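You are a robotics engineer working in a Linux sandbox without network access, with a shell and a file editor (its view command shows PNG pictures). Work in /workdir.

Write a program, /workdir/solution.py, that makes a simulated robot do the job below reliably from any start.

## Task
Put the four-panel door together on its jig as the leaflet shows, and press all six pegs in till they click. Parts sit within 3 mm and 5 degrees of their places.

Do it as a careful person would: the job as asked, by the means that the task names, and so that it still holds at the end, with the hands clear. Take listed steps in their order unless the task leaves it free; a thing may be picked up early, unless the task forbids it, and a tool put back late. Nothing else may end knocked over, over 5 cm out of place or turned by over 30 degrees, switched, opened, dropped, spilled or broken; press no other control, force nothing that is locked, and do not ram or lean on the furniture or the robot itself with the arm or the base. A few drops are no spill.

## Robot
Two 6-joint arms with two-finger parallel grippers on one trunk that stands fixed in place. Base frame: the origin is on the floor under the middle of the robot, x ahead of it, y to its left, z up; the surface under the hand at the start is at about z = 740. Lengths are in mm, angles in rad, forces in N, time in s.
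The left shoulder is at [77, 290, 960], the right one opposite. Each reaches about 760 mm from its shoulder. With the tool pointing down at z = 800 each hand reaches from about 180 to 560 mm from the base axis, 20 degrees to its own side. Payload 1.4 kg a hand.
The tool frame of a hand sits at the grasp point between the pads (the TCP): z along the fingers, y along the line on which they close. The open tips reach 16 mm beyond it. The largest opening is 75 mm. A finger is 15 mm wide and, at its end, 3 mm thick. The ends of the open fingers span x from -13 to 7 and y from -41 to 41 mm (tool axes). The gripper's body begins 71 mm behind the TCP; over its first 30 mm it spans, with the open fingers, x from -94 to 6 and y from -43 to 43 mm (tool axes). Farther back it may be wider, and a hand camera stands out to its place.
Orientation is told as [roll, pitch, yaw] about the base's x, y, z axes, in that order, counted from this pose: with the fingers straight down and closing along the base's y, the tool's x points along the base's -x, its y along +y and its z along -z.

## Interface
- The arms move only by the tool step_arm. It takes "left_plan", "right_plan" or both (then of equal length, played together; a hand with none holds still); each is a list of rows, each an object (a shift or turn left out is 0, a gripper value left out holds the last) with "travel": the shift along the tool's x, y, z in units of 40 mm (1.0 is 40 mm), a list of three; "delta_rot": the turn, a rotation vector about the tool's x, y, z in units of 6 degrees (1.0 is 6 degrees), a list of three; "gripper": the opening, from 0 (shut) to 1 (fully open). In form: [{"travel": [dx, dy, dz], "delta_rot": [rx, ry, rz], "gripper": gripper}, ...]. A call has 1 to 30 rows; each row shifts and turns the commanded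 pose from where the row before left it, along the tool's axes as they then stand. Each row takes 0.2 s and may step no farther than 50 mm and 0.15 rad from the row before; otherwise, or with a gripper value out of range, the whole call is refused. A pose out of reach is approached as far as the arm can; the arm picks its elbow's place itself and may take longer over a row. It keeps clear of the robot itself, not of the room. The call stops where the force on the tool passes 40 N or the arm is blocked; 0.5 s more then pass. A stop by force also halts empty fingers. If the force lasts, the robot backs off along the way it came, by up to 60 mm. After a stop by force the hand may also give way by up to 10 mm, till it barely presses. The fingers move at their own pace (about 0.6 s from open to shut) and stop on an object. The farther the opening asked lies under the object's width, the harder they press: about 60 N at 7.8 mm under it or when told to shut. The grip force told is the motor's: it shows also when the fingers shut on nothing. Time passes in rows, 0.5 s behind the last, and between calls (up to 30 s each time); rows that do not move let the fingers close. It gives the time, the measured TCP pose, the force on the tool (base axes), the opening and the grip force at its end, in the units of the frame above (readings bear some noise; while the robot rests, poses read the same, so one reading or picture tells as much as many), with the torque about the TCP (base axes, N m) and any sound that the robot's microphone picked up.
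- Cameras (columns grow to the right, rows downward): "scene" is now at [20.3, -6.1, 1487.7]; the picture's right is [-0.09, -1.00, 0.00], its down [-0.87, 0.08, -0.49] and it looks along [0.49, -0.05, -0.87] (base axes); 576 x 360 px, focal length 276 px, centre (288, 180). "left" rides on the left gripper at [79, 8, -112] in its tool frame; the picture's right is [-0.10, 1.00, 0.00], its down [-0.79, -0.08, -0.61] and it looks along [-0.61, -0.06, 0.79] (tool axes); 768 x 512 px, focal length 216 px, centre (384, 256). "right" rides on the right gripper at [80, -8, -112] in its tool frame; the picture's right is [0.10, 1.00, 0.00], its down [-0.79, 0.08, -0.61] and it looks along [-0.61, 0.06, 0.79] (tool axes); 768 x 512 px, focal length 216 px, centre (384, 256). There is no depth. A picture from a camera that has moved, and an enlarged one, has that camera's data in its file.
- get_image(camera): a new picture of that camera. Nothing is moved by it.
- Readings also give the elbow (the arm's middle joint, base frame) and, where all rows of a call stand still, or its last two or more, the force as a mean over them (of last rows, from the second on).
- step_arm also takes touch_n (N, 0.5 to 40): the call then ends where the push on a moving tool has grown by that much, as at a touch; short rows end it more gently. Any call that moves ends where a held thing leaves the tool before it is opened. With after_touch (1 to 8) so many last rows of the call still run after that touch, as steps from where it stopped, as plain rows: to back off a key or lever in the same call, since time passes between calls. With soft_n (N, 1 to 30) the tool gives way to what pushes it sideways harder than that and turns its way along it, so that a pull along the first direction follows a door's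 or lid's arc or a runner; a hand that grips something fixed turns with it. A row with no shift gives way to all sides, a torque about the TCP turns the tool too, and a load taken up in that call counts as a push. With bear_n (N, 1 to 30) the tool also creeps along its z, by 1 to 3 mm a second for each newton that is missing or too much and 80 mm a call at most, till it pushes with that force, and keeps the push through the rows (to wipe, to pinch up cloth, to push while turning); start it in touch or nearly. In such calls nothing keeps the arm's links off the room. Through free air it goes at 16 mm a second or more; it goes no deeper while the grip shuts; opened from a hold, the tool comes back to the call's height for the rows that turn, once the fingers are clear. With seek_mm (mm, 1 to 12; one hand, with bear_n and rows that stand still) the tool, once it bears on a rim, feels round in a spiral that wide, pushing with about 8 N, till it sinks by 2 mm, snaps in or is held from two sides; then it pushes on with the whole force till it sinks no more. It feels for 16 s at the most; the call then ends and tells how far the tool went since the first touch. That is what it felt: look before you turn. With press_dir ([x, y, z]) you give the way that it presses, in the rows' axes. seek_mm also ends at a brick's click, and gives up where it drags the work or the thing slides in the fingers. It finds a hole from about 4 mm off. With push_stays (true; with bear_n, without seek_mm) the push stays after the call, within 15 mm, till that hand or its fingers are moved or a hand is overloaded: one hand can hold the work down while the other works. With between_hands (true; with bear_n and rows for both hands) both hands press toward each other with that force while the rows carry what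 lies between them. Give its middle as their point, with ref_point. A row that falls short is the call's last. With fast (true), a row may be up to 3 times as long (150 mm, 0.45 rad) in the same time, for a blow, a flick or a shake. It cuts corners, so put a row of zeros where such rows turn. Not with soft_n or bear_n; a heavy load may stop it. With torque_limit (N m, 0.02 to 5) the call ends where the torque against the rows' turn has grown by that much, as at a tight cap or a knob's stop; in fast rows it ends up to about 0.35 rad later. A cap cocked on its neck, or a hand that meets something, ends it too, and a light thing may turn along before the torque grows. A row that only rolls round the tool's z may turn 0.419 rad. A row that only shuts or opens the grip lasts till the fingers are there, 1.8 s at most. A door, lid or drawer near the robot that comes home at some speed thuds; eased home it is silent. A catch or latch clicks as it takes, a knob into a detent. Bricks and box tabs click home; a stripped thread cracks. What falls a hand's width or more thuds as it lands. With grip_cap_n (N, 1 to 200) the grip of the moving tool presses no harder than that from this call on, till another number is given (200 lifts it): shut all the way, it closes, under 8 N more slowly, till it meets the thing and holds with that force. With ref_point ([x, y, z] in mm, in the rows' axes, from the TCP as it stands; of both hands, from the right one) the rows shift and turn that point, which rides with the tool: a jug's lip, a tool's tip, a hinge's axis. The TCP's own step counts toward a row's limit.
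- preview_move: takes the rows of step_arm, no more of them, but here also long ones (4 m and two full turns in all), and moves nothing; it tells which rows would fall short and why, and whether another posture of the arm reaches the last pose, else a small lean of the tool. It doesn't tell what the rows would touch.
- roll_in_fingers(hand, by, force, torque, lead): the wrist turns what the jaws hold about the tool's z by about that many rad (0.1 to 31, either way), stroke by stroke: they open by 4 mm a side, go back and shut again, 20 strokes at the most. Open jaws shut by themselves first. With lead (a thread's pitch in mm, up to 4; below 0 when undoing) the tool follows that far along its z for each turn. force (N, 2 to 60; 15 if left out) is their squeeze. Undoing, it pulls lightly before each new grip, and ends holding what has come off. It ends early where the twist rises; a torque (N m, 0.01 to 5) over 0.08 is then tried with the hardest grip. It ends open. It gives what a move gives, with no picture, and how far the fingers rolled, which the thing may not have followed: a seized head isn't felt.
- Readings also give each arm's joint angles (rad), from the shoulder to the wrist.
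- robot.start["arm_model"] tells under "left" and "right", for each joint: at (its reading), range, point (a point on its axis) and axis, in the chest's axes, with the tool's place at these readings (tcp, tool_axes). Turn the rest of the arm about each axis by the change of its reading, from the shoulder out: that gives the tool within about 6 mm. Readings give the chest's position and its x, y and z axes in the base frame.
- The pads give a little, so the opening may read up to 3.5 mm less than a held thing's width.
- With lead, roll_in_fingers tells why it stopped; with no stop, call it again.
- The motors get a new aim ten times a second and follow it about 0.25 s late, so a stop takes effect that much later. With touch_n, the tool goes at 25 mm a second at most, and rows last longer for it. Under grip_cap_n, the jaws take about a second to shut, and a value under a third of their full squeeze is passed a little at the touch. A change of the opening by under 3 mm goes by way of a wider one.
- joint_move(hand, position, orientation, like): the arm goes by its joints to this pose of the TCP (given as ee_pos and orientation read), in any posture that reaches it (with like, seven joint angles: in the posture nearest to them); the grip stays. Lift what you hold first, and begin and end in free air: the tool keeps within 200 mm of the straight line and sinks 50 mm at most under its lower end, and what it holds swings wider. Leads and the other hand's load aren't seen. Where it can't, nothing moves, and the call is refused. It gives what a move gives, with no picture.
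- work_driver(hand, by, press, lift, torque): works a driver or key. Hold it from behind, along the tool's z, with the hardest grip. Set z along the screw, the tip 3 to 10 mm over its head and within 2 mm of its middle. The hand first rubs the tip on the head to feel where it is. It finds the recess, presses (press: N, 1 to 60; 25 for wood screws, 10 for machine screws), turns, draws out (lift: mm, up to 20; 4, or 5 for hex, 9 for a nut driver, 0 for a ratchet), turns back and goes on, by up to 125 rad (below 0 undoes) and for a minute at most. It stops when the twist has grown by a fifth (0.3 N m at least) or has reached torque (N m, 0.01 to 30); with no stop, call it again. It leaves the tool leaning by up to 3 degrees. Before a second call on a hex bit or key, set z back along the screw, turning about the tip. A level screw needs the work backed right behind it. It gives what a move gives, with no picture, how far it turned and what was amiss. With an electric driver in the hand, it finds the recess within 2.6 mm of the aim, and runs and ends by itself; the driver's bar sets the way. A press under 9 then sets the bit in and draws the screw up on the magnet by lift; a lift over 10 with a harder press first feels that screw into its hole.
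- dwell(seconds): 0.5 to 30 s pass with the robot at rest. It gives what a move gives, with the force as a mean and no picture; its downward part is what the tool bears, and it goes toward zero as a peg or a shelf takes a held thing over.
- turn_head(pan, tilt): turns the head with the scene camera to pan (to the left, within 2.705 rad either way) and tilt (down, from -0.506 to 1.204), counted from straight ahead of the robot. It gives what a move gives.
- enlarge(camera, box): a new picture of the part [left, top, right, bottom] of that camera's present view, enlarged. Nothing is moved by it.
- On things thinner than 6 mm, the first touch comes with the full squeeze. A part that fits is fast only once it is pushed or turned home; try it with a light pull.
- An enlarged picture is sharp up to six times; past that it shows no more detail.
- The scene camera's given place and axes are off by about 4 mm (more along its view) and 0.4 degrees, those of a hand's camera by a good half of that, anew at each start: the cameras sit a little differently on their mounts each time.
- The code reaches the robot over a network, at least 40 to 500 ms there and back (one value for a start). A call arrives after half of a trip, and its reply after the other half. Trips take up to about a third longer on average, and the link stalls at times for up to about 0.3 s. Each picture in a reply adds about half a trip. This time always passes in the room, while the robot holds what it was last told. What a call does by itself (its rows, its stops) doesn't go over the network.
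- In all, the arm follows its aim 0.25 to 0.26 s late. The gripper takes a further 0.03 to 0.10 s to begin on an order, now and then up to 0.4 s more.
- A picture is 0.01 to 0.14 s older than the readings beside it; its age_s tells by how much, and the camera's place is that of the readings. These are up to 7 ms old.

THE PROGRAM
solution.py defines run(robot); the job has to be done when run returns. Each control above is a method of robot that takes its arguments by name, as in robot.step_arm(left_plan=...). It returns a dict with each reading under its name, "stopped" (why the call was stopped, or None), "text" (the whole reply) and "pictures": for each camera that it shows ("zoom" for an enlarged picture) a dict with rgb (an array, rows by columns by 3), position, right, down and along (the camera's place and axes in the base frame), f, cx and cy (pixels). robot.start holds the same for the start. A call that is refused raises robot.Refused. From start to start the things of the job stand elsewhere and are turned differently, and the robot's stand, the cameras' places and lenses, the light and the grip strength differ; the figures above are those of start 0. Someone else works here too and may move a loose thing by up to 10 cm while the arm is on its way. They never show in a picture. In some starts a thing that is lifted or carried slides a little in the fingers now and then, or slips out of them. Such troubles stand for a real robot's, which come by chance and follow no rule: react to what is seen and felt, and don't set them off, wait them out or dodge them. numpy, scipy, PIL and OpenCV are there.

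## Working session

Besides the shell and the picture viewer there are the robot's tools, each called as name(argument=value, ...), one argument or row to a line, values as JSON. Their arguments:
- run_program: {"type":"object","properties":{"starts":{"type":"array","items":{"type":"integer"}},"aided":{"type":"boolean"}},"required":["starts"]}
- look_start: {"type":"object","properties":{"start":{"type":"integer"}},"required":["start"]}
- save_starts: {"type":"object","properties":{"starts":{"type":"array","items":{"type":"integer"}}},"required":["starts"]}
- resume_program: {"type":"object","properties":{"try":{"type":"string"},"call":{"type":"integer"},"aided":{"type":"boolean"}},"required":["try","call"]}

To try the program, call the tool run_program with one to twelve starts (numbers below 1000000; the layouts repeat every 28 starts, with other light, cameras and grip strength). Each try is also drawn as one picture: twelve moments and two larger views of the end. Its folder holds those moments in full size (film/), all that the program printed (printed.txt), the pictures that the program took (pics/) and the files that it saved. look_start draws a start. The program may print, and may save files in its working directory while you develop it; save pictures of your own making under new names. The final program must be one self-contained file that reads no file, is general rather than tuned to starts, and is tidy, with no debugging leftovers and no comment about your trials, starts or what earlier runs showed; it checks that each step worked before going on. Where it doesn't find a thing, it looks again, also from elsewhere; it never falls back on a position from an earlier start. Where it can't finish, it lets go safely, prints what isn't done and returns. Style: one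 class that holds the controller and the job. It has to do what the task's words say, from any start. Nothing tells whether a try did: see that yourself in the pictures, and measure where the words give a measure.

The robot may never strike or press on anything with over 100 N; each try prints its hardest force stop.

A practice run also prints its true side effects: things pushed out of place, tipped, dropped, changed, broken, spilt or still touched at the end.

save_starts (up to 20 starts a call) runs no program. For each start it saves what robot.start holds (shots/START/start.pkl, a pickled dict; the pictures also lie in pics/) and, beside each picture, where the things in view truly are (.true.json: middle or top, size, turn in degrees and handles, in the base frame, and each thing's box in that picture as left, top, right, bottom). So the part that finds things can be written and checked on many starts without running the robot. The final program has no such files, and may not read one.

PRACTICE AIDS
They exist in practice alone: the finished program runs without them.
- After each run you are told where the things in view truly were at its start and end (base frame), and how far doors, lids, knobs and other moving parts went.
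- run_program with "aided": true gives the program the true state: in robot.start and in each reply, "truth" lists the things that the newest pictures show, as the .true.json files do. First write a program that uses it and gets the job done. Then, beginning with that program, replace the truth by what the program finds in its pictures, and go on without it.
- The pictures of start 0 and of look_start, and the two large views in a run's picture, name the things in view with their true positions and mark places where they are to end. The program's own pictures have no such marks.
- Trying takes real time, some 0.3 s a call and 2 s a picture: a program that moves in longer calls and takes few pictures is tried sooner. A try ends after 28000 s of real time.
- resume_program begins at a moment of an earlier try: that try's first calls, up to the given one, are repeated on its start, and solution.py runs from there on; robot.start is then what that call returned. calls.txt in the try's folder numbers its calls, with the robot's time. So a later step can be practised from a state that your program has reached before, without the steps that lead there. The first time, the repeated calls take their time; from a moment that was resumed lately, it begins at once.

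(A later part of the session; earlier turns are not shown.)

```bash
cd /workdir && awk '/===== stile/{f=1} f' runs/043_start199/log.txt | grep -v -E "checkpoint|cpu " | cut -c1-230 | head -110
```

```text
[554] ===== stile
[556] look right ok [-0.7  0.8 -2.1] [-0.4  0.6 -0.3] ji:182/286 ra:117/127 pe:41/49 pe:44/47 pe:44/47 pe:45/45 pe:44/45 pe:44/45 ra:67/83 ra:94/97 ra:60/79 pa:16/18 mu:33/34 pa:56/57 pa:35/39 mu:20/21
[556] splay 1 5.862238842031999 ra(-60.7 -112.6 8.0 | 0.0 0.0 -0.1) ra(-58.8 3.9 8.0 | 0.0 0.0 -3.2) ra(-56.8 119.0 8.0 | 0.0 0.0 -5.3)
[556] push left [ 0.2  0.  -1. ] 3.2542894539931915
[559] look left ok [ 0.4  2.4 -0.1] [-0.1 -0.2  0.5] ji:230/252 ra:65/70 ra:58/63 ra:8/48 pa:43/44 pa:26/26 mu:23/25 pa:50/51 pa:46/49 mu:25/27
[564] look left ok [-1.2  1.9  1.9] [-0.1 -0.1 -0.8] ji:209/332 ra:115/118 pe:42/48 pe:43/47 pe:44/45 pe:44/45 pe:44/45 pe:44/45 ra:46/77 ra:90/94 ra:41/78 pa:16/16 pa:21/35 mu:28/31 pa:32/35 pa:34/36 mu:26/26
[564] splay -1 4.343519433356931 ra(-61.1 -112.8 8.0 | 0.0 0.0 -0.1) ra(-59.4 1.7 8.0 | 0.0 0.0 -1.5) ra(-57.3 113.9 8.0 | 0.0 0.0 -1.1)
[564] push right [ 0.2  0.  -1. ] 3.1666666666666665
[567] look right ok [-0.   0.2  0.4] [-0.   0.1 -0. ] ji:196/263 ra:85/85 pe:41/48 pe:35/47 pe:43/45 pe:36/45 pe:29/40 ra:69/75 ra:61/63 ra:55/64 pa:19/19 pa:43/45 mu:28/29 pa:29/53 pa:52/55 mu:22/23
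[572] look right ok [ 0.5 -0.4 -0.6] [-0.2  0.1 -0.1] ji:192/303 ra:126/127 pe:41/49 pe:44/47 pe:45/47 pe:45/45 pe:45/45 pe:45/45 ra:41/76 ra:89/96 ra:76/79 mu:21/22 pa:47/51 pa:35/37 mu:15/21
[572] route ('stile', -127.7, 0) 4.333333333333333 left [301.2  -0.6] [ -0.  -30.   20.7] [-0.  -0.3 -1. ] False
[575] look left ok [-0.8  0.8 -0.6] [-0.1 -0.4 -0.5] ji:91/186 ra:74/91 pe:19/24 pe:42/45 pe:43/45 ra:59/60 ra:65/83 pa:29/30 mu:25/25 st:109/118 pa:23/32 pa:34/35
[577] look left ok [ 1.2  0.6 -0.9] [-0.1 -0.2 -0.1] ji:64/112 ra:43/50 pe:42/43 pe:42/43 ra:51/60 ra:63/85 pa:35/36 mu:23/24 st:113/121 pa:54/76 pa:23/36
[583] look left ok [-0.1  0.  -0.4] [-0.   0.1 -0.1] ji:59/98 ra:44/53 pe:41/43 pe:42/43 ra:47/54 ra:66/88 pa:28/28 mu:20/21 st:92/99 pa:76/79 pa:13/20
[585] look left ok [-0.7  3.8 -0.2] [ 0.  -0.1 -0.4] ji:102/160 ra:36/42 pe:34/34 pe:41/43 pe:42/43 ra:44/66 ra:23/32 pa:38/41 mu:26/27 st*:78/98 pa:4/49 pa:30/38 mu:12/12
[587] look left ok [ 1.   0.2 -0.2] [-0.1  0.1 -0.2] ji:97/146 ra:38/41 pe:42/43 pe:41/43 ra:51/65 ra:18/24 pa:31/46 mu:25/26 st*:77/98 pa:13/31 pa:37/38 mu:10/10
[590] look left ok [-0.9 -0.5 -0.2] [-0.1  0.2 -0.2] ji:118/173 ra:38/39 pe:42/43 pe:43/43 ra:45/51 ra:19/25 pa:28/46 mu:25/26 st*:75/94 pa:21/38 mu:11/11
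[590] tapped 1 0 0 0 0 [ 7.7 -2.6  0.7] st(-149.5 2.4 9.6 | -0.4 0.5 -3.7) [np.float64(-112.6), np.float64(5.2), np.float64(115.6)]
[592] look left ok [-0.3  0.4 -0. ] [-0.2 -0.1 -0.3] ji:123/188 ra:36/37 pe:42/43 pe:41/43 ra:35/40 ra:14/21 pa:36/42 mu:26/27 st*:76/89 pa:3/12 pa:20/31 mu:12/14
[592] tapped 1 1 0 0 1.8 [19.4 -0.5  0.4] st(-140.6 5.1 8.9 | -0.5 -1.3 -5.1) [np.float64(-113.0), np.float64(3.1), np.float64(115.6)]
[594] look left ok [-0.3 -0.3 -1. ] [-0.2  0.1 -0.3] ji:157/199 ra:39/41 pe:35/43 ra:31/36 ra:10/18 pa:31/43 pa:12/12 mu:24/24 st*:74/89 pa:19/37 mu:15/17
[594] tapped -1 0 0 0 2.2 [19.   3.5  3.7] st(-137.3 1.3 9.8 | -0.7 -1.4 0.1) [np.float64(-114.2), np.float64(-1.1), np.float64(115.6)]
[596] look left ok [1.5 0.6 0.1] [-0.1 -0.  -0.1] ji:140/194 ra:38/41 pe:36/43 ra:28/36 ra:8/14 pa:18/43 mu:24/24 st*:76/89 pa:0/15 mu:15/16
[598] push left [ 0.  -0.2 -1. ] 1.166950196763207
[600] look left ok [0.2 2.1 0.4] [-0.5 -0.1 -0.4] ji:169/211 ra:28/31 pe:33/35 pe:42/43 ra:32/40 ra:29/36 pa:24/26 mu:25/27 st:36/66 pa:21/53 pa:13/30 mu:23/25
[604] look left ok [ 0.3  0.5 -1.7] [-0.3 -0.1 -0.5] ji:189/260 ra:38/49 pe:15/21 pe:21/22 pe:41/43 ra:25/28 ra:25/33 mu:26/28 st:61/65 pa:19/39 mu:24/26
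[604] pushed st(-128.9 0.1 8.0 | 0.0 0.0 -1.3) ra(-62.3 -116.3 8.0 | 0.0 0.0 1.5) ra(-56.6 -0.4 8.0 | 0.0 0.0 0.4) ra(-56.3 114.0 8.0 | 0.0 0.0 -1.2)
[604] push left [ 0.  -0.4 -0.9] 1.3598846029300762
[606] look left ok [-0.8  5.8  0.4] [-0.6 -0.5 -1.5] ji:75/134 ra:51/91 pe:41/43 pe:43/43 pe:43/43 pe:41/43 pe:40/43 ra:20/21 ra:3/40 pa:26/36 mu:26/28 st:22/63 pa:30/32
[610] look left ok [-0.1  0.1  1.3] [-0.3  0.1 -0.2] ji:93/161 ra:90/92 pe:42/44 pe:44/45 pe:44/45 pe:43/45 pe:42/45 ra:23/23 ra:33/39 mu:27/29 st:52/73 pa:7/25
[610] pushed st(-128.0 -0.7 8.0 | 0.0 0.0 -2.4) ra(-63.0 -113.8 8.0 | 0.0 0.0 -0.9) ra(-56.6 1.9 8.0 | 0.0 0.0 -0.9) ra(-56.3 114.0 8.0 | 0.0 0.0 -1.2)
[610] push left [ 0.  -0.4 -0.9] 1.4062224298591492
[612] look left ok [ 1.1  1.9 -0.8] [-0.4 -0.5 -0.4] ji:78/136 ra:50/90 pe:33/39 pe:43/43 pe:43/43 pe:42/43 pe:40/43 ra:22/23 ra:6/38 pa:31/41 mu:26/26 st:23/53 pa:24/27
[616] look left ok [-1.3  0.3 -0.6] [-0.2  0.1 -0.4] ji:93/160 ra:88/91 pe:38/38 pe:45/45 pe:44/45 pe:42/45 pe:42/45 ra:23/23 ra:34/41 mu:27/29 st:54/69 pa:22/40
[616] pushed st(-127.4 1.5 8.0 | 0.0 0.0 -2.4) ra(-63.0 -113.4 8.0 | 0.0 0.0 -1.3) ra(-56.6 2.3 8.0 | 0.0 0.0 -0.9) ra(-56.3 114.0 8.0 | 0.0 0.0 -1.2)
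[616] push left [ 0.  -0.4 -0.9] 1.4525966919181568
[618] look left ok [ 1.2  1.9 -0.1] [-0.2 -0.4 -0.2] ji:78/136 ra:49/89 pe:30/34 pe:43/43 pe:43/43 pe:43/43 pe:37/43 ra:22/23 ra:4/38 pa:33/42 mu:25/25 st:26/55 pa:21/24
[622] look left ok [ 0.7  1.4 -0. ] [-0.2 -0.2 -0.1] ji:108/175 ra:88/95 pe:16/16 pe:45/45 pe:45/45 pe:41/45 pe:43/45 ra:23/23 ra:32/41 mu:27/29 st:54/69 pa:20/33
[622] pushed st(-127.6 3.0 8.0 | 0.0 0.0 -2.2) ra(-62.8 -112.6 8.0 | 0.0 0.0 -1.9) ra(-56.0 2.6 8.0 | 0.0 0.0 -1.2) ra(-56.3 114.0 8.0 | 0.0 0.0 -1.2)
[622] SETBACK the stile doesn't go home
[633] push right [-0.   0.2 -1. ] 3.209102499684642
[635] look right ok [ 2.6 -0.1  0.3] [0.  0.1 0.4] ji:381/395 ra:38/38 pe:1/22 ra:23/23 ra:54/58 mu:25/26 st:71/73 pa:15/19 mu:20/20
[639] look right ok [ 0.3 -0.1  0.4] [0.2 0.4 0.2] ji:402/416 ra:35/35 pe:0/20 ra:23/23 ra:54/63 pa:21/21 mu:26/27 st:70/72 pa:9/10 mu:23/23
[639] pushed st(-127.7 -2.4 8.0 | 0.0 0.0 -0.1) ra(-63.1 -113.3 8.0 | 0.0 0.0 0.0) ra(-56.1 0.4 8.0 | 0.0 0.0 0.6) ra(-56.3 114.0 8.0 | 0.0 0.0 -1.2)
[641] look right ok [ 0.2  0.5 -1.4] [-0.1 -0.3  0.1] ji:222/298 ra:123/125 pe:44/49 pe:45/47 pe:44/47 pe:45/45 pe:45/45 pe:44/45 ra:28/28 ra:49/52 ra:31/34 mu:20/26 st:165/173 pa:19/23 pa:18/19 mu:16/21
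[641] square st(-130.5 -1.8 8.0 | 0.0 0.0 -0.8)
[641] push right [ 0.2  0.  -1. ] 1.1666666666666665
[643] look right ok [ 1.6 -0.1 -0.9] [0.  0.2 0.4] ji:217/246 ra:53/53 pe:40/47 pe:36/46 pe:21/22 ra:32/32 ra:29/29 pa:43/44 mu:10/10 st:143/147 pa:38/40 pa:43/44 mu:22/23
[646] look right ok [ 1.1 -1.1 -0.3] [ 0.  -0.1 -0.1] ji:159/184 ra:77/77 pe:45/47 pe:44/45 pe:42/45 pe:29/34 ra:32/32 ra:28/29 pa:42/43 mu:14/14 st:129/143 pa:40/43 pa:43/44 mu:21/23
[646] creep [-130.5 -134.8] 1.7735762445817471 st(-129.1 -1.8 8.0 | 0.0 0.0 -0.5)
[648] look right ok [ 1.2 -0.9 -0.2] [-0.  0. -0.] ji:153/180 ra:75/75 pe:46/47 pe:43/45 pe:41/45 pe:17/22 ra:33/33 ra:27/28 pa:42/43 mu:12/12 st:130/143 pa:40/43 pa:42/44 mu:20/22
[648] creep [-130.5 -133.5] 1.5262860583887257 st(-129.1 -1.5 8.0 | 0.0 0.0 -0.5)
[650] look right ok [ 1.3 -1.3 -0.4] [-0.  -0.1 -0. ] ji:162/180 ra:78/78 pe:46/47 pe:45/45 pe:42/45 pe:20/25 ra:32/32 ra:27/28 pa:42/43 mu:12/12 st:132/143 pa:40/43 pa:43/44 mu:20/22
[650] creep [-130.5 -132.5] 1.0472680494040354 st(-129.0 -1.0 8.0 | 0.0 0.0 -0.4)
[652] look right ok [ 1.4 -1.4 -0.2] [-0.1  0.  -0.1] ji:156/178 ra:76/77 pe:46/47 pe:44/45 pe:41/45 pe:16/21 ra:33/33 ra:27/28 pa:42/43 mu:12/12 st:127/136 pa:39/42 pa:43/44 mu:21/22
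[652] creep [-130.5 -131.7] 0.9480394747053591 st(-129.0 -0.9 8.0 | 0.0 0.0 -0.4)
[654] look right ok [ 1.6 -1.9 -0.3] [-0.2 -0.1  0. ] ji:152/175 ra:79/79 pe:46/47 pe:44/45 pe:44/45 pe:22/25 ra:32/32 ra:27/28 pa:42/43 mu:12/12 st:129/141 pa:40/42 pa:43/44 mu:23/23
[654] creep [-130.5 -130.9] -0.14287787702323307 st(-128.9 0.1 8.0 | 0.0 0.0 -0.3)
[657] look right ok [ 0.7 -0.7 -0.5] [ 0.  -0.   0.2] ji:240/297 ra:121/124 pe:44/49 pe:45/47 pe:44/47 pe:45/45 pe:45/45 pe:43/45 ra:17/28 ra:49/52 ra:32/35 pa:16/16 mu:18/19 st:149/170 pa:16/20 mu:14/18
[657] square st(-129.8 0.2 8.0 | 0.0 0.0 -0.5)
[657] ===== ('peg', 9.3, 112.0)
[657] peg route right [ 588.2 -196.9  744. ] [ 0.7  0.  -0.7] 0.44293905635194486 0.6803714703455978
[659] look right ok [1.8 3.7 4. ] [ 0.2 -0.5  0.1] ji:306/367 ra:55/55 pe:41/49 pe:34/47 pe:41/45 ra:18/19 ra:43/47 pa:20/22 pa:5/24 mu:21/21 pa:29/30 pa:2/12 mu:20/42
[662] look right ok [ 0.6 -0.7  0.4] [ 0.   0.1 -0.1] ji:367/508 ra:115/117 pe:36/49 pe:78/91 pe:84/90 pe:86/86 ra:18/18 ra:35/51 pa:43/44 pa:25/43 mu:19/19 pa:23/27 mu:8/22
[668] look right ok [-0.1  0.   0.1] [-0.1  0.2  0. ] ji:145/197 ra:58/67 pe:31/48 pe:38/45 pe:43/43 pe:15/16 ra:14/14 ra:28/38 pa:40/44 pa:15/20 mu:14/16 mu:1/15
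[668] peg grasp [ 0.6 -0.4  0.1] 6.7
[672] look right ok [ 0.5  4.9 -2. ] [-0.3  0.1  0.9] ji:280/287 pe*:68/70 ra:47/48 st:9/14 mu:16/16
[672] peg grasp [22.4  0.2 28.5] [-0.7 -0.  -0.7] 6.7
[675] look right ok [ 0.1 -0.3 -1. ] [-0.1  0.1  0. ] ji:276/307 pe*:69/70 ra:51/52 pa:37/88 st:10/14 mu:26/30
[679] look right ok [ 1.7 -0.9  1.3] [ 0.2  0.  -0.1] ji:166/178 pe*:26/26 ra:33/33 ra:10/10 pa:27/46 st:8/13 pa:2/26 mu:20/27
[679] peg at -0.8 0 [ 2.5  0.4 -2.8] [-1.  -1.4  2.8] st(-129.8 0.2 8.0 | 0.0 0.0 -0.5)
[682] look right ok [ 0.8 -0.6  0.8] [ 0.1 -0.  -0. ] ji:290/315 pe*:66/70 ra:51/52 pa:38/88 st:9/15 mu:25/28
[686] look right ok [0.8 0.6 1.1] [ 0.1 -0.2  0.1] ji:157/170 pe*:16/16 ra:33/33 ra:12/12 pa:42/47 st:8/13 pa:13/33 mu:22/27
[686] peg at -2 0 [  1.5   0.6 -10.6] [-1.2 -0.9  0. ] st(-129.8 0.2 8.0 | 0.0 0.0 -0.5)
[687] STOPPED stopped in row 3 (right hand): the arm was blocked; the commanded pose is now the measured one
[687] SOUND heard: snap | stops so far: 1 | stopped in row 3 (right hand): the arm was blocked; the commanded pose is now the measured o snap
[690] ===== ('peg', 9.3, 0)
[690] peg route right [ 553.3 -196.5  744. ] [ 0.5  0.  -0.9] 0.20697397580685195 0.5298914626102252
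[692] look right ok [2.  1.6 0.4] [-0.1 -0.2  0.1] ji:328/395 ra:58/58 pe:35/49 pe:45/47 pe:42/47 ra:19/19 ra:52/65 pa:17/19 pa:21/22 mu:24/24 st:3/13 pa:47/51 mu:28/42
[695] look right ok [ 0.2 -0.5 -0.7] [ 0.   0.1 -0.1] ji:439/552 ra:90/92 pe:18/21 pe:58/68 pe:89/94 pe:81/90 ra:16/16 ra:69/80 pa:44/46 pa:31/45 mu:22/22 st:12/19 pa:17/19 pa:10/10 mu:20/37
[700] look right ok [0.3 0.1 0. ] [-0.   0.1  0. ] ji:297/377 ra:38/40 pe:28/40 pe:37/47 pe:45/45 pe:10/11 ra:12/12 ra:50/56 pa:43/45 pa:28/44 mu:21/22 pa:11/11 mu:18/34
[700] peg grasp [-0.1  0.5 -2.6] 6.7
[704] look right ok [ 3.   0.8 -0.2] [0.1 0.  0.8] ji:501/530 ra:19/19 pe*:59/60 pe:58/59 ra:34/39 ra:36/37 pa:17/20 pa:17/20 mu:20/20 st:23/32 pa:30/34 mu:28/30
[704] peg grasp [14.7  0.1 31.4] [-0.5 -0.  -0.9] 6.7
[707] look right ok [0.3 0.4 0.1] [-0. -0. -0.] ji:507/527 ra:23/23 pe*:60/60 pe:78/78 ra:38/45 ra:34/37 ra:6/13 pa:13/14 pa:30/34 mu:29/29 st:22/29 pa:22/23 mu:43/43
[710] look right ok [0.4 0.3 0.6] [ 0.  -0.1 -0.1] ji:264/280 ra:18/18 pe:39/39 ra:33/40 ra:22/24 ra:7/11 pa:11/24 pa:19/20 mu:21/29 st:31/32 pa:22/25 mu:23/23
[710] peg at -0.8 0 [  0.4  -0.  -12.7] [ 0.5 -0.2  0.7] st(-129.8 0.2 8.0 | 0.0 0.0 -0.5)
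[711] SOUND heard: snap | stops so far: 1 snap
[711] pressed 8 [1.9 1.  7. ]
[714] ===== ('peg', 9.3, -112.0)
[714] peg route right [ 518.2 -195.8  744. ] [ 0.4  0.  -0.9] 0.22376195016043354 0.34796648494026317
[716] look right ok [1.7 1.6 0.2] [-0.  -0.1  0.2] ji:328/386 ra:50/50 pe:42/49 pe:40/49 pe:47/47 pe:41/41 ra:23/25 ra:57/67 pa:18/21 mu:24/24 st:102/117 pa:45/49 pa:16/23 mu:29/43
[719] look right ok [ 0.1 -0.6 -0.5] [-0.1  0.2  0. ] ji:385/483 ra:85/85 pe:35/55 pe:85/94 pe:91/94 pe:38/39 ra:22/24 ra:86/94 pa:56/58 pa:41/44 mu:26/27 st:66/79 pa:24/25 pa:17/23 mu:27/43
[722] look right ok [ 0.  -0.2  0.2] [ 0.   0.1 -0.1] ji:251/316 ra:37/38 pe:27/30 pe:35/49 pe:42/47 pe:13/13 pe:33/39 ra:21/23 ra:55/56 pa:42/44 pa:34/44 mu:22/24 st:56/71 pa:21/22 pa:5/21 mu:23/43
[722] peg grasp [-0.2 -0.  -0.2] 6.4
[726] look right ok [ 3.4  1.4 -0.6] [0.1 0.2 0.4] ji:485/519 ra:48/48 pe*:62/62 pe:41/41 pe:40/40 ra:34/43 ra:25/36 ra:59/59 pa:20/21 mu:27/29 st:21/22 pa:20/29 pa:24/27 mu:23/23
[726] peg grasp [11.7  0.1 35.5] [-0.4  0.  -0.9] 6.4
[729] look right ok [ 0.4  0.4 -0.1] [-0.   0.1  0.2] ji:479/517 ra:65/65 pe*:62/62 pe:80/82 pe:39/39 ra:33/38 ra:24/33 ra:72/76 pa:19/20 mu:43/44 st:14/14 pa:21/27 pa:24/25 mu:22/23
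[733] look right ok [-0.  -0.1  0.6] [ 0.  -0.2 -0.1] ji:256/275 ra:47/47 pe:11/15 pe*:12/12 pe:39/40 pe:39/39 ra:29/31 ra:31/32 ra:49/52 pa:21/22 mu:26/26 pa:17/17 pa:24/26 mu:22/23
[733] peg at -0.8 0 [ -0.1  -0.2 -11.8] [0.7 0.7 0.5] st(-129.8 0.2 8.0 | 0.0 0.0 -0.5)
[734] SOUND heard: snap | stops so far: 1 snap
[734] pressed 8 [-0.1  0.3  9.7]
[737] ===== ('peg', -120.7, 112.0)
[737] peg route right [ 484.3 -196.1  744. ] [ 0.4  0.  -0.9] 0.24054402167440636 0.8292885728537841
[739] look right ok [ 2.  -0.6 -2. ] [0.1 0.  0.3] ji:334/392 ra:56/56 pe:33/50 pe:48/48 pe:47/47 pe:35/35 pe:32/39 ra:22/22 ra:53/54 pa:27/27 pa:43/44 mu:24/24 st:158/170 pa:19/19 pa:19/21 mu:30/42
[742] look right ok [1.  0.2 0.7] [0.1 0.1 0.2] ji:337/442 ra:108/108 pe:48/58 pe:89/94 pe:85/90 pe:64/64 ra:21/21 ra:98/104 pa:80/81 pa:41/43 mu:41/42 st:141/160 pa:19/21 pa:18/22 mu:27/43
[745] look right ok [0.5 0.3 0.2] [-0.  -0.1  0.1] ji:212/274 ra:58/59 pe:41/47 pe:44/47 pe:38/39 ra:19/21 ra:53/54 pa:41/43 pa:32/44 mu:21/23 st:117/142 pa:44/45 pa:23/45 mu:20/42
[745] peg grasp [-1.4 -0.8 -3.2] 7.0
[749] look right ok [-1.7  0.1 -1.7] [-0.2 -0.2  0.4] ji:334/375 pe*:52/52 pe:38/41 pe:53/55 ra:33/63 ra:46/46 pa:17/18 pa:34/34 mu:14/14 st:94/137 mu:39/41
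[749] peg grasp [10.3  0.1 32.1] [-0.4 -0.  -0.9] 7.0
```

```bash
cd /workdir && awk '/===== stile/{exit} {print}' runs/043_start199/log.txt | grep -E "chart|stroke|lowered|pushed \[|=====|SETBACK|MOVED|look" | awk '/===== muntin/{f=1} f' | grep -v "^\[[0-9]*\] stroke [0-9.]* .* XX" | cut -c1-150 | awk 'NR>12' | grep -v -E "lowered" | head -150
```

```text
[203] chart right False 6.1
[203] stroke 7.1 [ 719.8 -157.8  721.  -112.9] -38 1 1.61
[203] chart left True 9.1
[203] stroke 4.9 [ 762.3 -105.2  688.1  -94.8] 46 2 1.42
[203] chart right True 6.9
[203] stroke 6.1 [696.1  -7.1 663.  -74.4] 39 7 1.59
[205] look right ok [-2.2  0.5  1.4] [0.3 0.3 0.1] ji:117/211 ra:11/21 ra:20/23 pa:12/16 mu:89/92 mu:26/32
[207] look right ok [ 0.2 -0.9  0.8] [-0.1 -0.3 -0.1] ji:50/125 ra:10/10 pa:9/19 mu:97/102
[209] pushed [ 4.7 19.8 10.3  2.2 -3.4  1.9]
[219] stroked [702.3 -72.7] 23 [ 3.5 34.1] -31
[219] stroke 6.2 [698.2  -7.7 665.1 -75. ] 39 7 1.62
[221] look right ok [3.1 1.4 0.1] [ 0.  -0.5 -0.2] ji:48/204 ra:7/11 ra:18/21 mu:27/32 mu:87/92
[223] look right ok [2.  3.1 0.7] [0.2 0.1 0.2] ji:41/121 ra:9/10 pa:7/19 mu:98/102
[225] pushed [ 1.4  0.4  5.9  0.1 -0.7 -0.1]
[235] stroked [700.6 -76.8] 25 [-0.1 30.9] -28
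[235] stroke 6.1 [695.7 -11.9 662.6 -79.2] 39 7 1.59
[235] stroke 5.8 [696.1 -11.8 662.5 -78.9] 38 7 1.59
[235] chart right False 5.8
[235] stroke 7.3 [ 708.7 -148.4  710.2 -103.5] -38 2 1.44
[235] chart left True 9.3
[235] stroke 4.7 [ 764.8 -110.2  690.6  -99.3] 46 2 1.46
[235] chart right True 6.7
[235] stroke 5.8 [696.1 -11.8 662.5 -78.9] 38 7 1.59
[237] look right ok [2.6 2.4 0.1] [ 0.2 -0.2  0.2] ji:71/216 ra:5/13 ra:20/23 mu:27/33 mu:84/91
[239] look right ok [1.  1.9 0.4] [ 0.2 -0.   0.1] ji:43/118 pa:14/14 mu:14/14 mu:98/102
[241] pushed [ 3.6 -3.2  9.8  0.  -0.9 -0.5]
[251] stroked [701.4 -77.5] 25 [ 2.2 32.5] -29
[251] stroke 5.9 [696.8 -12.6 663.2 -79.6] 38 7 1.59
[253] look right ok [2.5 2.8 0.5] [0.7 0.3 0.5] ji:80/214 ra:9/13 ra:20/23 mu:26/32 mu:90/92
[255] look right ok [-0.1  0.7  0.2] [-0.  -0.3  0. ] ji:49/121 pa:15/15 mu:15/15 mu:97/102
[257] pushed [ 0.  16.2  3.7  1.4 -1.8  1.5]
[267] stroked [702.7 -77.4] 25 [ 2.6 33.2] -29
[267] stroke 6.0 [698.1 -12.4 664.6 -79.5] 38 7 1.59
[267] stroke 5.9 [698.2 -12.4 664.5 -79.4] 38 7 1.59
[267] chart right False 5.9
[267] stroke 7.6 [ 711.  -148.6  712.4 -103.6] -38 2 1.5
[267] chart left True 9.6
[267] stroke 4.7 [ 767.3 -110.9  693.1  -99.8] 45 2 1.53
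[267] chart right True 6.7
[267] stroke 5.9 [698.2 -12.4 664.5 -79.4] 38 7 1.59
[269] look right ok [ 1.9  2.8 -0.1] [0.5 0.  0.5] ji:121/208 ra:7/16 ra:20/23 pa:13/47 mu:26/31 mu:89/93
[271] look right ok [-0.5  0.1  0.5] [-0.  -0.1  0.1] ji:50/122 ra:9/10 pa:10/17 mu:98/102
[273] pushed [ 4.3 20.  11.5  2.2 -3.2  2. ]
[283] stroked [701.9 -79.2] 26 [ 0.5 31.1] -29
[283] stroke 5.8 [697.3 -14.3 663.6 -81.3] 38 7 1.59
[285] look right ok [ 0.5  1.7 -0.4] [0.3 0.1 0.4] ji:94/185 ra:8/18 ra:18/21 pa:11/48 mu:26/31 mu:5/92
[287] look right ok [0.6 1.3 0.4] [ 0.  -0.1  0.1] ji:67/142 ra:9/10 pa:17/17 mu:19/19 mu:94/99
[289] pushed [ 6.7 17.3 18.   2.3 -3.8  1.4]
[299] stroked [702.1 -80.1] 26 [ 1.5 31.9] -29
[299] stroke 5.7 [697.5 -15.1 663.8 -82.1] 38 7 1.59
[299] stroke 11.6 [ 725.4 -136.2  725.5 -111.2] 0 7 1.27
[299] chart right False 11.6
[299] stroke 8.0 [ 710.2 -150.6  711.8 -105.6] -38 2 1.52
[299] chart left True 10.0
[299] stroke 4.8 [ 767.5 -113.8  693.4 -102.4] 45 2 1.52
[299] chart right True 6.8
[301] look left ok [-0.5  0.9 -1. ] [-0.1 -0.1  1.2] ji:228/293 ra:80/91 ra:61/83 pa:41/44 pa:55/59 mu:59/65 st:125/129
[303] look left ok [-2.4  0.   0.3] [-0.1 -0.1  0.4] ji:165/249 ra:58/67 ra:61/82 pa:42/43 pa:51/52 mu:54/62 st:130/132
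[306] look left ok [-0.9 -0.2  0.1] [0.1 0.  0.3] ji:171/239 ra:57/63 ra:61/83 pa:39/44 pa:51/58 mu:35/59 st:110/111
[308] look left ok [0.8 4.8 0.4] [ 0.4 -0.6 -0.2] ji:86/176 ra:21/47 pe:42/43 pe:37/43 ra:35/82 ra:83/103 pa:45/45 pa:1/12 mu:42/48 st*:107/112
[312] look left ok [ 2.2  0.7 -2.1] [-0.  -0.1  0.7] ji:129/177 ra:18/40 pe:1/43 ra:76/82 ra:68/85 pa:44/44 pa:1/11 mu:43/46 st:129/133
[315] look right ok [4.8 0.  1.2] [-0.4 -0.1  1.1] ji:232/301 ra:69/109 ra:69/94 ra:72/78 pa:43/44 pa:57/61 mu:39/41 st:151/165
[317] look right ok [-0.1 -0.2  0.7] [0.2 0.1 0.2] ji:113/185 ra:7/22 pe:0/15 ra:25/38 ra:45/64 ra:59/72 pa:37/42 pa:11/14 mu:30/31 st:70/78
[321] look right ok [-1.9 -0.3  0.2] [ 0.2  0.1 -0.1] ji:48/100 ra:25/26 ra:7/11 ra:15/15 ra:37/55 pa:0/10 st:31/33
[330] stroked [702.1 -80.1] 26 [0. 0.] 0
[330] stroke 4.8 [ 767.5 -113.8  693.4 -102.4] 45 2 1.53
[332] look right ok [-3.  -2.2  0.5] [ 0.2 -0.4 -0.4] ji:295/524 ra:99/108 pe:47/47 pe:42/47 pe:45/47 pe:40/45 pe:41/45 pe:10/14 ra:93/126 pa:72/73 st
[334] look right ok [-2.  -1.6  1.9] [ 0.1 -0.3 -0.4] ji:245/494 ra:100/103 pe:36/50 pe:39/49 pe:38/47 pe:37/47 pe:42/47 pe:43/46 ra:72/98 ra:81/131 p
[336] pushed [-3.5 -0.8 -5.2  0.3  0.4 -0.3]
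[346] stroked [656.  -58.1] 2 [-12.6   6. ] 14
[346] stroke 6.1 [672.1  14.  678.  -30.7] 7 5 1.65
[348] look right ok [-1.8  0.8  1.1] [ 0.3 -0.1 -0. ] ji:128/274 ra:128/133 pe:45/47 pe:45/47 pe:47/47 pe:40/47 pe:40/45 ra:66/101 ra:52/54 ra:77/82 m
[350] look right ok [ 1.3 -0.1  1.3] [-0.1  0.2 -0.1] ji:116/343 ra:88/91 pe:43/49 pe:47/49 pe:47/47 pe:46/47 pe:47/47 ra:80/107 ra:80/81 ra:102/112 p
[352] pushed [ 0.3  1.8  3.8  0.2 -0.2 -0.1]
[362] stroked [660.  -57.4] 2 [-0.2 37.3] 2
[362] stroke 4.1 [660.6  20.8 714.  -86.7] 26 5 1.78
[364] look right ok [ 1.9 -1.  -0.9] [ 0.1 -0.  -0.1] ji:102/180 ra:132/132 pe:49/49 pe:47/47 pe:43/47 pe:36/47 pe:47/47 pe:43/47 ra:72/97 ra:62/65 ra
[366] look right ok [-1.1  1.1 -0.4] [-0.3 -0.2  0. ] ji:109/314 ra:81/81 pe:46/51 pe:43/49 pe:43/48 pe:35/47 ra:94/107 ra:78/89 ra:96/105 pa:45/51 pa
[368] pushed [-1.9  0.3 -1.  -0.1  0.5 -0.2]
[378] stroked [661.6 -57.7] 2 [-17.9  92. ] 42
[378] stroke 4.2 [662.2  20.5 715.6 -87. ] 26 5 1.78
[380] look right ok [ 1.2 -0.   0.4] [-0.3  0.2  0.3] ji:139/206 ra:15/16 ra:10/41 ra:67/87 ra:61/69 pa:41/42 pa:18/23 mu:31/32 st*:35/40
[384] look right ok [-0.2  0.4  0.5] [ 0.  0. -0.] ji:162/231 ra:18/19 pe:12/15 ra:21/41 ra:63/87 ra:69/75 pa:42/42 pa:30/37 mu:30/31 st:85/94
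[384] chart left False inf
[384] stroke 8.2 [ 655.6 -115.1  654.3  -90.1] 3 5 1.2
[384] chart right False 8.2
[384] stroke 8.7 [670.2  10.9 682.8 -32.3] -19 5 1.78
[384] chart left True 10.7
[384] stroke 4.3 [659.3  21.2 718.3 -83.3] 29 5 1.78
[384] chart right True 6.3
[386] look right ok [ 1.2 -0.2 -0.2] [-0.1  0.1  0.5] ji:245/310 ra:70/108 ra:69/94 ra:73/79 pa:43/44 pa:60/61 mu:41/41 st:149/163
[388] look right ok [-0.   0.1  0.4] [ 0.  -0.1 -0.1] ji:112/187 ra:21/21 ra:20/36 ra:42/64 ra:61/72 pa:37/42 pa:10/14 mu:31/31 st:69/77
[394] look right ok [ 0.5 -0.2  0.4] [ 0.2 -0.   0. ] ji:49/105 ra:25/26 ra:7/10 ra:15/16 ra:35/55 pa:1/10 st:33/33
[403] stroked [661.6 -57.7] 2 [0. 0.] 0
[403] stroke 4.3 [659.3  21.2 718.3 -83.3] 29 5 1.78
[405] look right ok [ 0.9 -0.4 -0.7] [ 0.2 -0.   0.3] ji:174/242 ra:132/132 pe:49/49 pe:47/47 pe:47/47 pe:34/47 pe:44/47 pe:45/47 ra:81/95 ra:62/68 ra
[407] look right ok [ 0.4  0.4 -0.5] [-0.2 -0.3 -0.2] ji:123/303 ra:81/81 pe:45/51 pe:45/49 pe:47/49 pe:36/47 ra:86/100 ra:85/97 ra:110/114 pa:13/18 p
[409] pushed [ 2.6  4.6  0.2  0.6 -0.2  0.5]
[419] stroked [ 670.5 -136.3] 147 [-14.6   8.9] 10
[421] look right ok [-0.  -2.2  0.4] [-0.1  0.1  0.1] ji:136/206 ra:18/18 ra:21/40 ra:68/85 ra:60/71 pa:39/42 pa:12/15 mu:32/34 st*:32/33
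[425] look right ok [-0.2  0.3  0.1] [-0.1  0.1  0. ] ji:136/203 ra:14/14 ra:18/40 ra:61/86 ra:62/70 pa:41/42 pa:17/22 mu:33/33 st:80/86
[427] look right ok [-1.3  1.2  0.1] [-0.2  0.  -0.4] ji:190/386 ra:41/43 pe:42/46 pe:39/49 ra:80/90 ra:34/53 pa:22/25 pa:20/46 mu:14/16 mu:94/94 pa:2
[429] look right ok [-0.4 -0.1 -0.7] [0.  0.  0.1] ji:77/189 ra:54/56 pe:13/20 pe:35/47 pe:38/45 ra:37/82 ra:33/48 pa:24/28 mu:58/59 pa:54/59
[432] look right ok [ 1.6 -1.1 11.5] [-0.2 -2.  -0.2] ji:23/84 ra:42/48 pe:32/46 pe:34/45 ra:33/38 ra:15/26 pa:38/44 mu:30/34 pa:56/56
[434] look right ok [-1.  -1.3 -5.2] [-0.3 -0.3  0.2] ji:14/20 ra:1/11 st:64/72 mu*:31/34
[438] look right ok [-0.1 -0.1 -1. ] [-0.2 -0.2  0.1] ji:12/12 st:56/65 mu:93/94
[441] look left ok [-1.4 -2.6  0.5] [ 0.4 -0.2  1.2] ji:168/184 ra:31/39 ra:35/56 st:31/31 mu:0/98
[441] SETBACK the muntin isn't where it was
[454] look left ok [ 2.1 -3.2 -1.5] [-0.6 -0.2  0.5] ji:164/177 ra:26/28 st:9/10 mu:62/83
[456] look left ok [ 0.5 -1.3 -0.7] [-0.1 -0.1  0.1] ji:151/177 ra:30/33 mu:60/83
[462] look left ok [ 0.2 -0.3  0. ] [-0.   0.   0.3] ji:92/119 ra:28/29 mu:35/53
[464] look left ok [0.6 0.7 0.9] [-0.3  0.3  0.6] ji:48/93 ra:92/110 ra:60/85 pa:16/24 mu:35/64 st:20/20 mu*:51/52
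[468] look left ok [ 1.2 -0.6  0. ] [-0.1 -0.   0.2] ji:60/109 ra:93/111 ra:70/95 pa:32/40 mu:36/65 st:31/33 mu:69/83
[471] look left ok [-1.1 -1.5 -1.8] [-0.  -0.1  0.6] ji:206/215 ra:121/122 pa:46/47 st:27/33 mu:90/98
[473] look left ok [-0.9  0.   0.2] [ 0.1 -0.1  0.3] ji:154/174 ra:116/118 pa:16/28 st:30/37 mu:97/99
[476] look left ok [-0.3 -0.5  0.2] [ 0.1  0.1 -0.1] ji:148/154 ra:109/111 pa:11/26 st:30/39 mu:54/57
[478] look left ok [2.4 0.6 0.3] [-0.  -0.3  0.9] ji:308/322 ra:12/38 ra:102/107 ra:29/49 ra:14/16 pa:19/19 pa:19/25 mu:41/42 st:127/129 mu*:54/57
[480] look left ok [ 0.3  0.  -0.5] [-0.1 -0.1  0.1] ji:255/282 ra:0/24 ra:99/107 ra:27/46 pa:43/44 pa:49/65 mu:35/35 st:114/121 mu*:33/56
[483] look left ok [-0.1  0.1  0.3] [0.1 0.  0. ] ji:279/310 ra:102/106 ra:57/68 ra:9/12 pa:27/43 st:133/137 mu*:17/25
[485] look left ok [0.3 1.5 0.7] [0.  0.  0.2] ji:283/318 ra:100/110 ra:19/20 ra:14/16 pa:25/37 st:122/128 mu*:9/15
[489] look left ok [ 0.3 -0.4  1.8] [-0.1 -0.2  0.1] ji:372/407 ra:106/110 ra:16/22 pa:21/21 pa:18/24 mu:23/23 st:188/196 mu:24/45
[493] look left ok [ 0.2  2.1 -1. ] [0.2 0.2 0.3] ji:372/429 ra:0/12 ra:106/110 ra:59/66 st:183/191 mu:48/48
[493] ===== panel
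[496] look right ok [ 1.1 -1.7  0.3] [ 0.4  0.7 -0.4] ji:70/187 ra:50/50 pe:37/49 pe:32/47 ra:1/10 pa:50/69 pa:106/106
[498] look right ok [-0.1  0.2 -0.1] [-0.1  0.3 -0.1] ji:69/152 ra:52/54 pe:10/28 pe:42/47 pe:42/45 pa:46/63 pa:106/106
[504] look right ok [-0.1 -0.7 -0.7] [-0.1  0.3 -0.1] ji:60/130 ra:51/54 pe:7/16 pe:31/47 pe:43/45 pa:40/52 pa:83/83
[506] look right ok [ 1.8  0.6 -2. ] [-0.3 -0.1  1. ] ji:150/157 ra:43/50 ra:73/77 pa:38/45 mu:10/11 st:102/117 pa*:67/83 mu:43/44
[508] look right ok [0.9 0.  1.2] [ 0.  -0.1  0.1] ji:142/159 ra:33/40 ra:68/76 pa:43/44 mu:9/10 st:89/101 pa*:46/83 mu:41/42
[511] look right ok [0.8 1.8 2.6] [ 0.4 -0.3  0.2] ji:131/142 ra:21/31 ra:75/83 pa:29/44 st:106/114 pa*:54/84 mu:38/44
[514] look right ok [ 0.7 -1.2 -1.2] [-0.2  0.1  0.1] ji:138/157 ra:35/40 ra:65/76 pa:42/45 mu:10/11 st:86/103 pa*:50/84 mu:38/42
[517] look right ok [0.1 2.6 2.2] [ 0.3 -0.2  0.3] ji:132/149 ra:52/59 ra:61/83 pa:31/44 st:106/116 pa*:49/82 mu:38/43
[519] look right ok [0.7 2.3 4.1] [ 0.3 -0.5  0.9] ji:165/191 ra:59/62 ra:19/83 pa:34/45 mu:10/14 st:103/111 pa*:43/51 mu:23/38
[523] look right ok [1.7 1.1 1.4] [ 0.2 -0.2  0.8] ji:178/191 ra:34/36 ra:77/91 pa:38/42 st:116/124 pa:29/69 mu:25/51
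[527] look right ok [ 0.3  1.  -1.1] [-0.1 -0.   0.5] ji:219/225 ra:42/45 ra:88/92 pa:15/18 st:117/121 pa:40/48 mu:27/30
[527] ===== panel
[529] look right ok [-0.6 -0.1 -1.9] [ 0.1  0.3 -0. ] pa:106/106
[531] look right ok [ 0.2 -0.   0.9] [ 0.  0. -0.] pa:108/108
[537] look right ok [0.  0.1 0.3] [ 0.  -0.1  0. ] pa:80/84
[539] look right ok [ 1.2  1.3 -0.1] [-0.1  0.1  1. ] ji:210/233 ra:25/25 ra:63/80 ra:61/72 pa:29/45 pa:42/44 mu:42/45 st:111/142 pa*:76/84 pa:18/18 m
[541] look right ok [ 0.2 -0.3  0. ] [-0.  -0.1  0.1] ji:188/232 ra:19/19 ra:51/64 ra:73/86 pa:43/45 pa:42/44 mu:40/41 st:115/138 pa*:65/84 pa:33/33 m
[544] look right ok [ 0.9 -0.6  0.5] [-0.1 -0.1  0.2] ji:230/285 ra:15/32 ra:25/35 ra:73/95 pa:44/46 pa:36/36 mu:40/40 st:113/128 pa*:60/82 pa:12/13 m
[546] look right ok [2.  0.8 1.1] [ 0.1 -0.3  0.4] ji:258/308 ra:19/36 ra:44/48 ra:99/105 pa:41/45 pa:16/16 mu:32/40 st:111/126 pa*:40/53 pa:15/16
[550] look right ok [ 2.4  0.1 -0.8] [-0.  -0.   0.3] ji:326/331 ra:15/19 ra:91/106 pa:16/18 pa:15/15 mu:26/54 st:127/128 pa:21/70 mu:21/21
[554] look right ok [ 0.2  0.8 -0.3] [0.  0.3 0.4] ji:394/408 ra:15/17 ra:19/20 ra:92/101 pa:18/18 mu:25/29 st:183/190 pa:27/27 mu:24/24
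```

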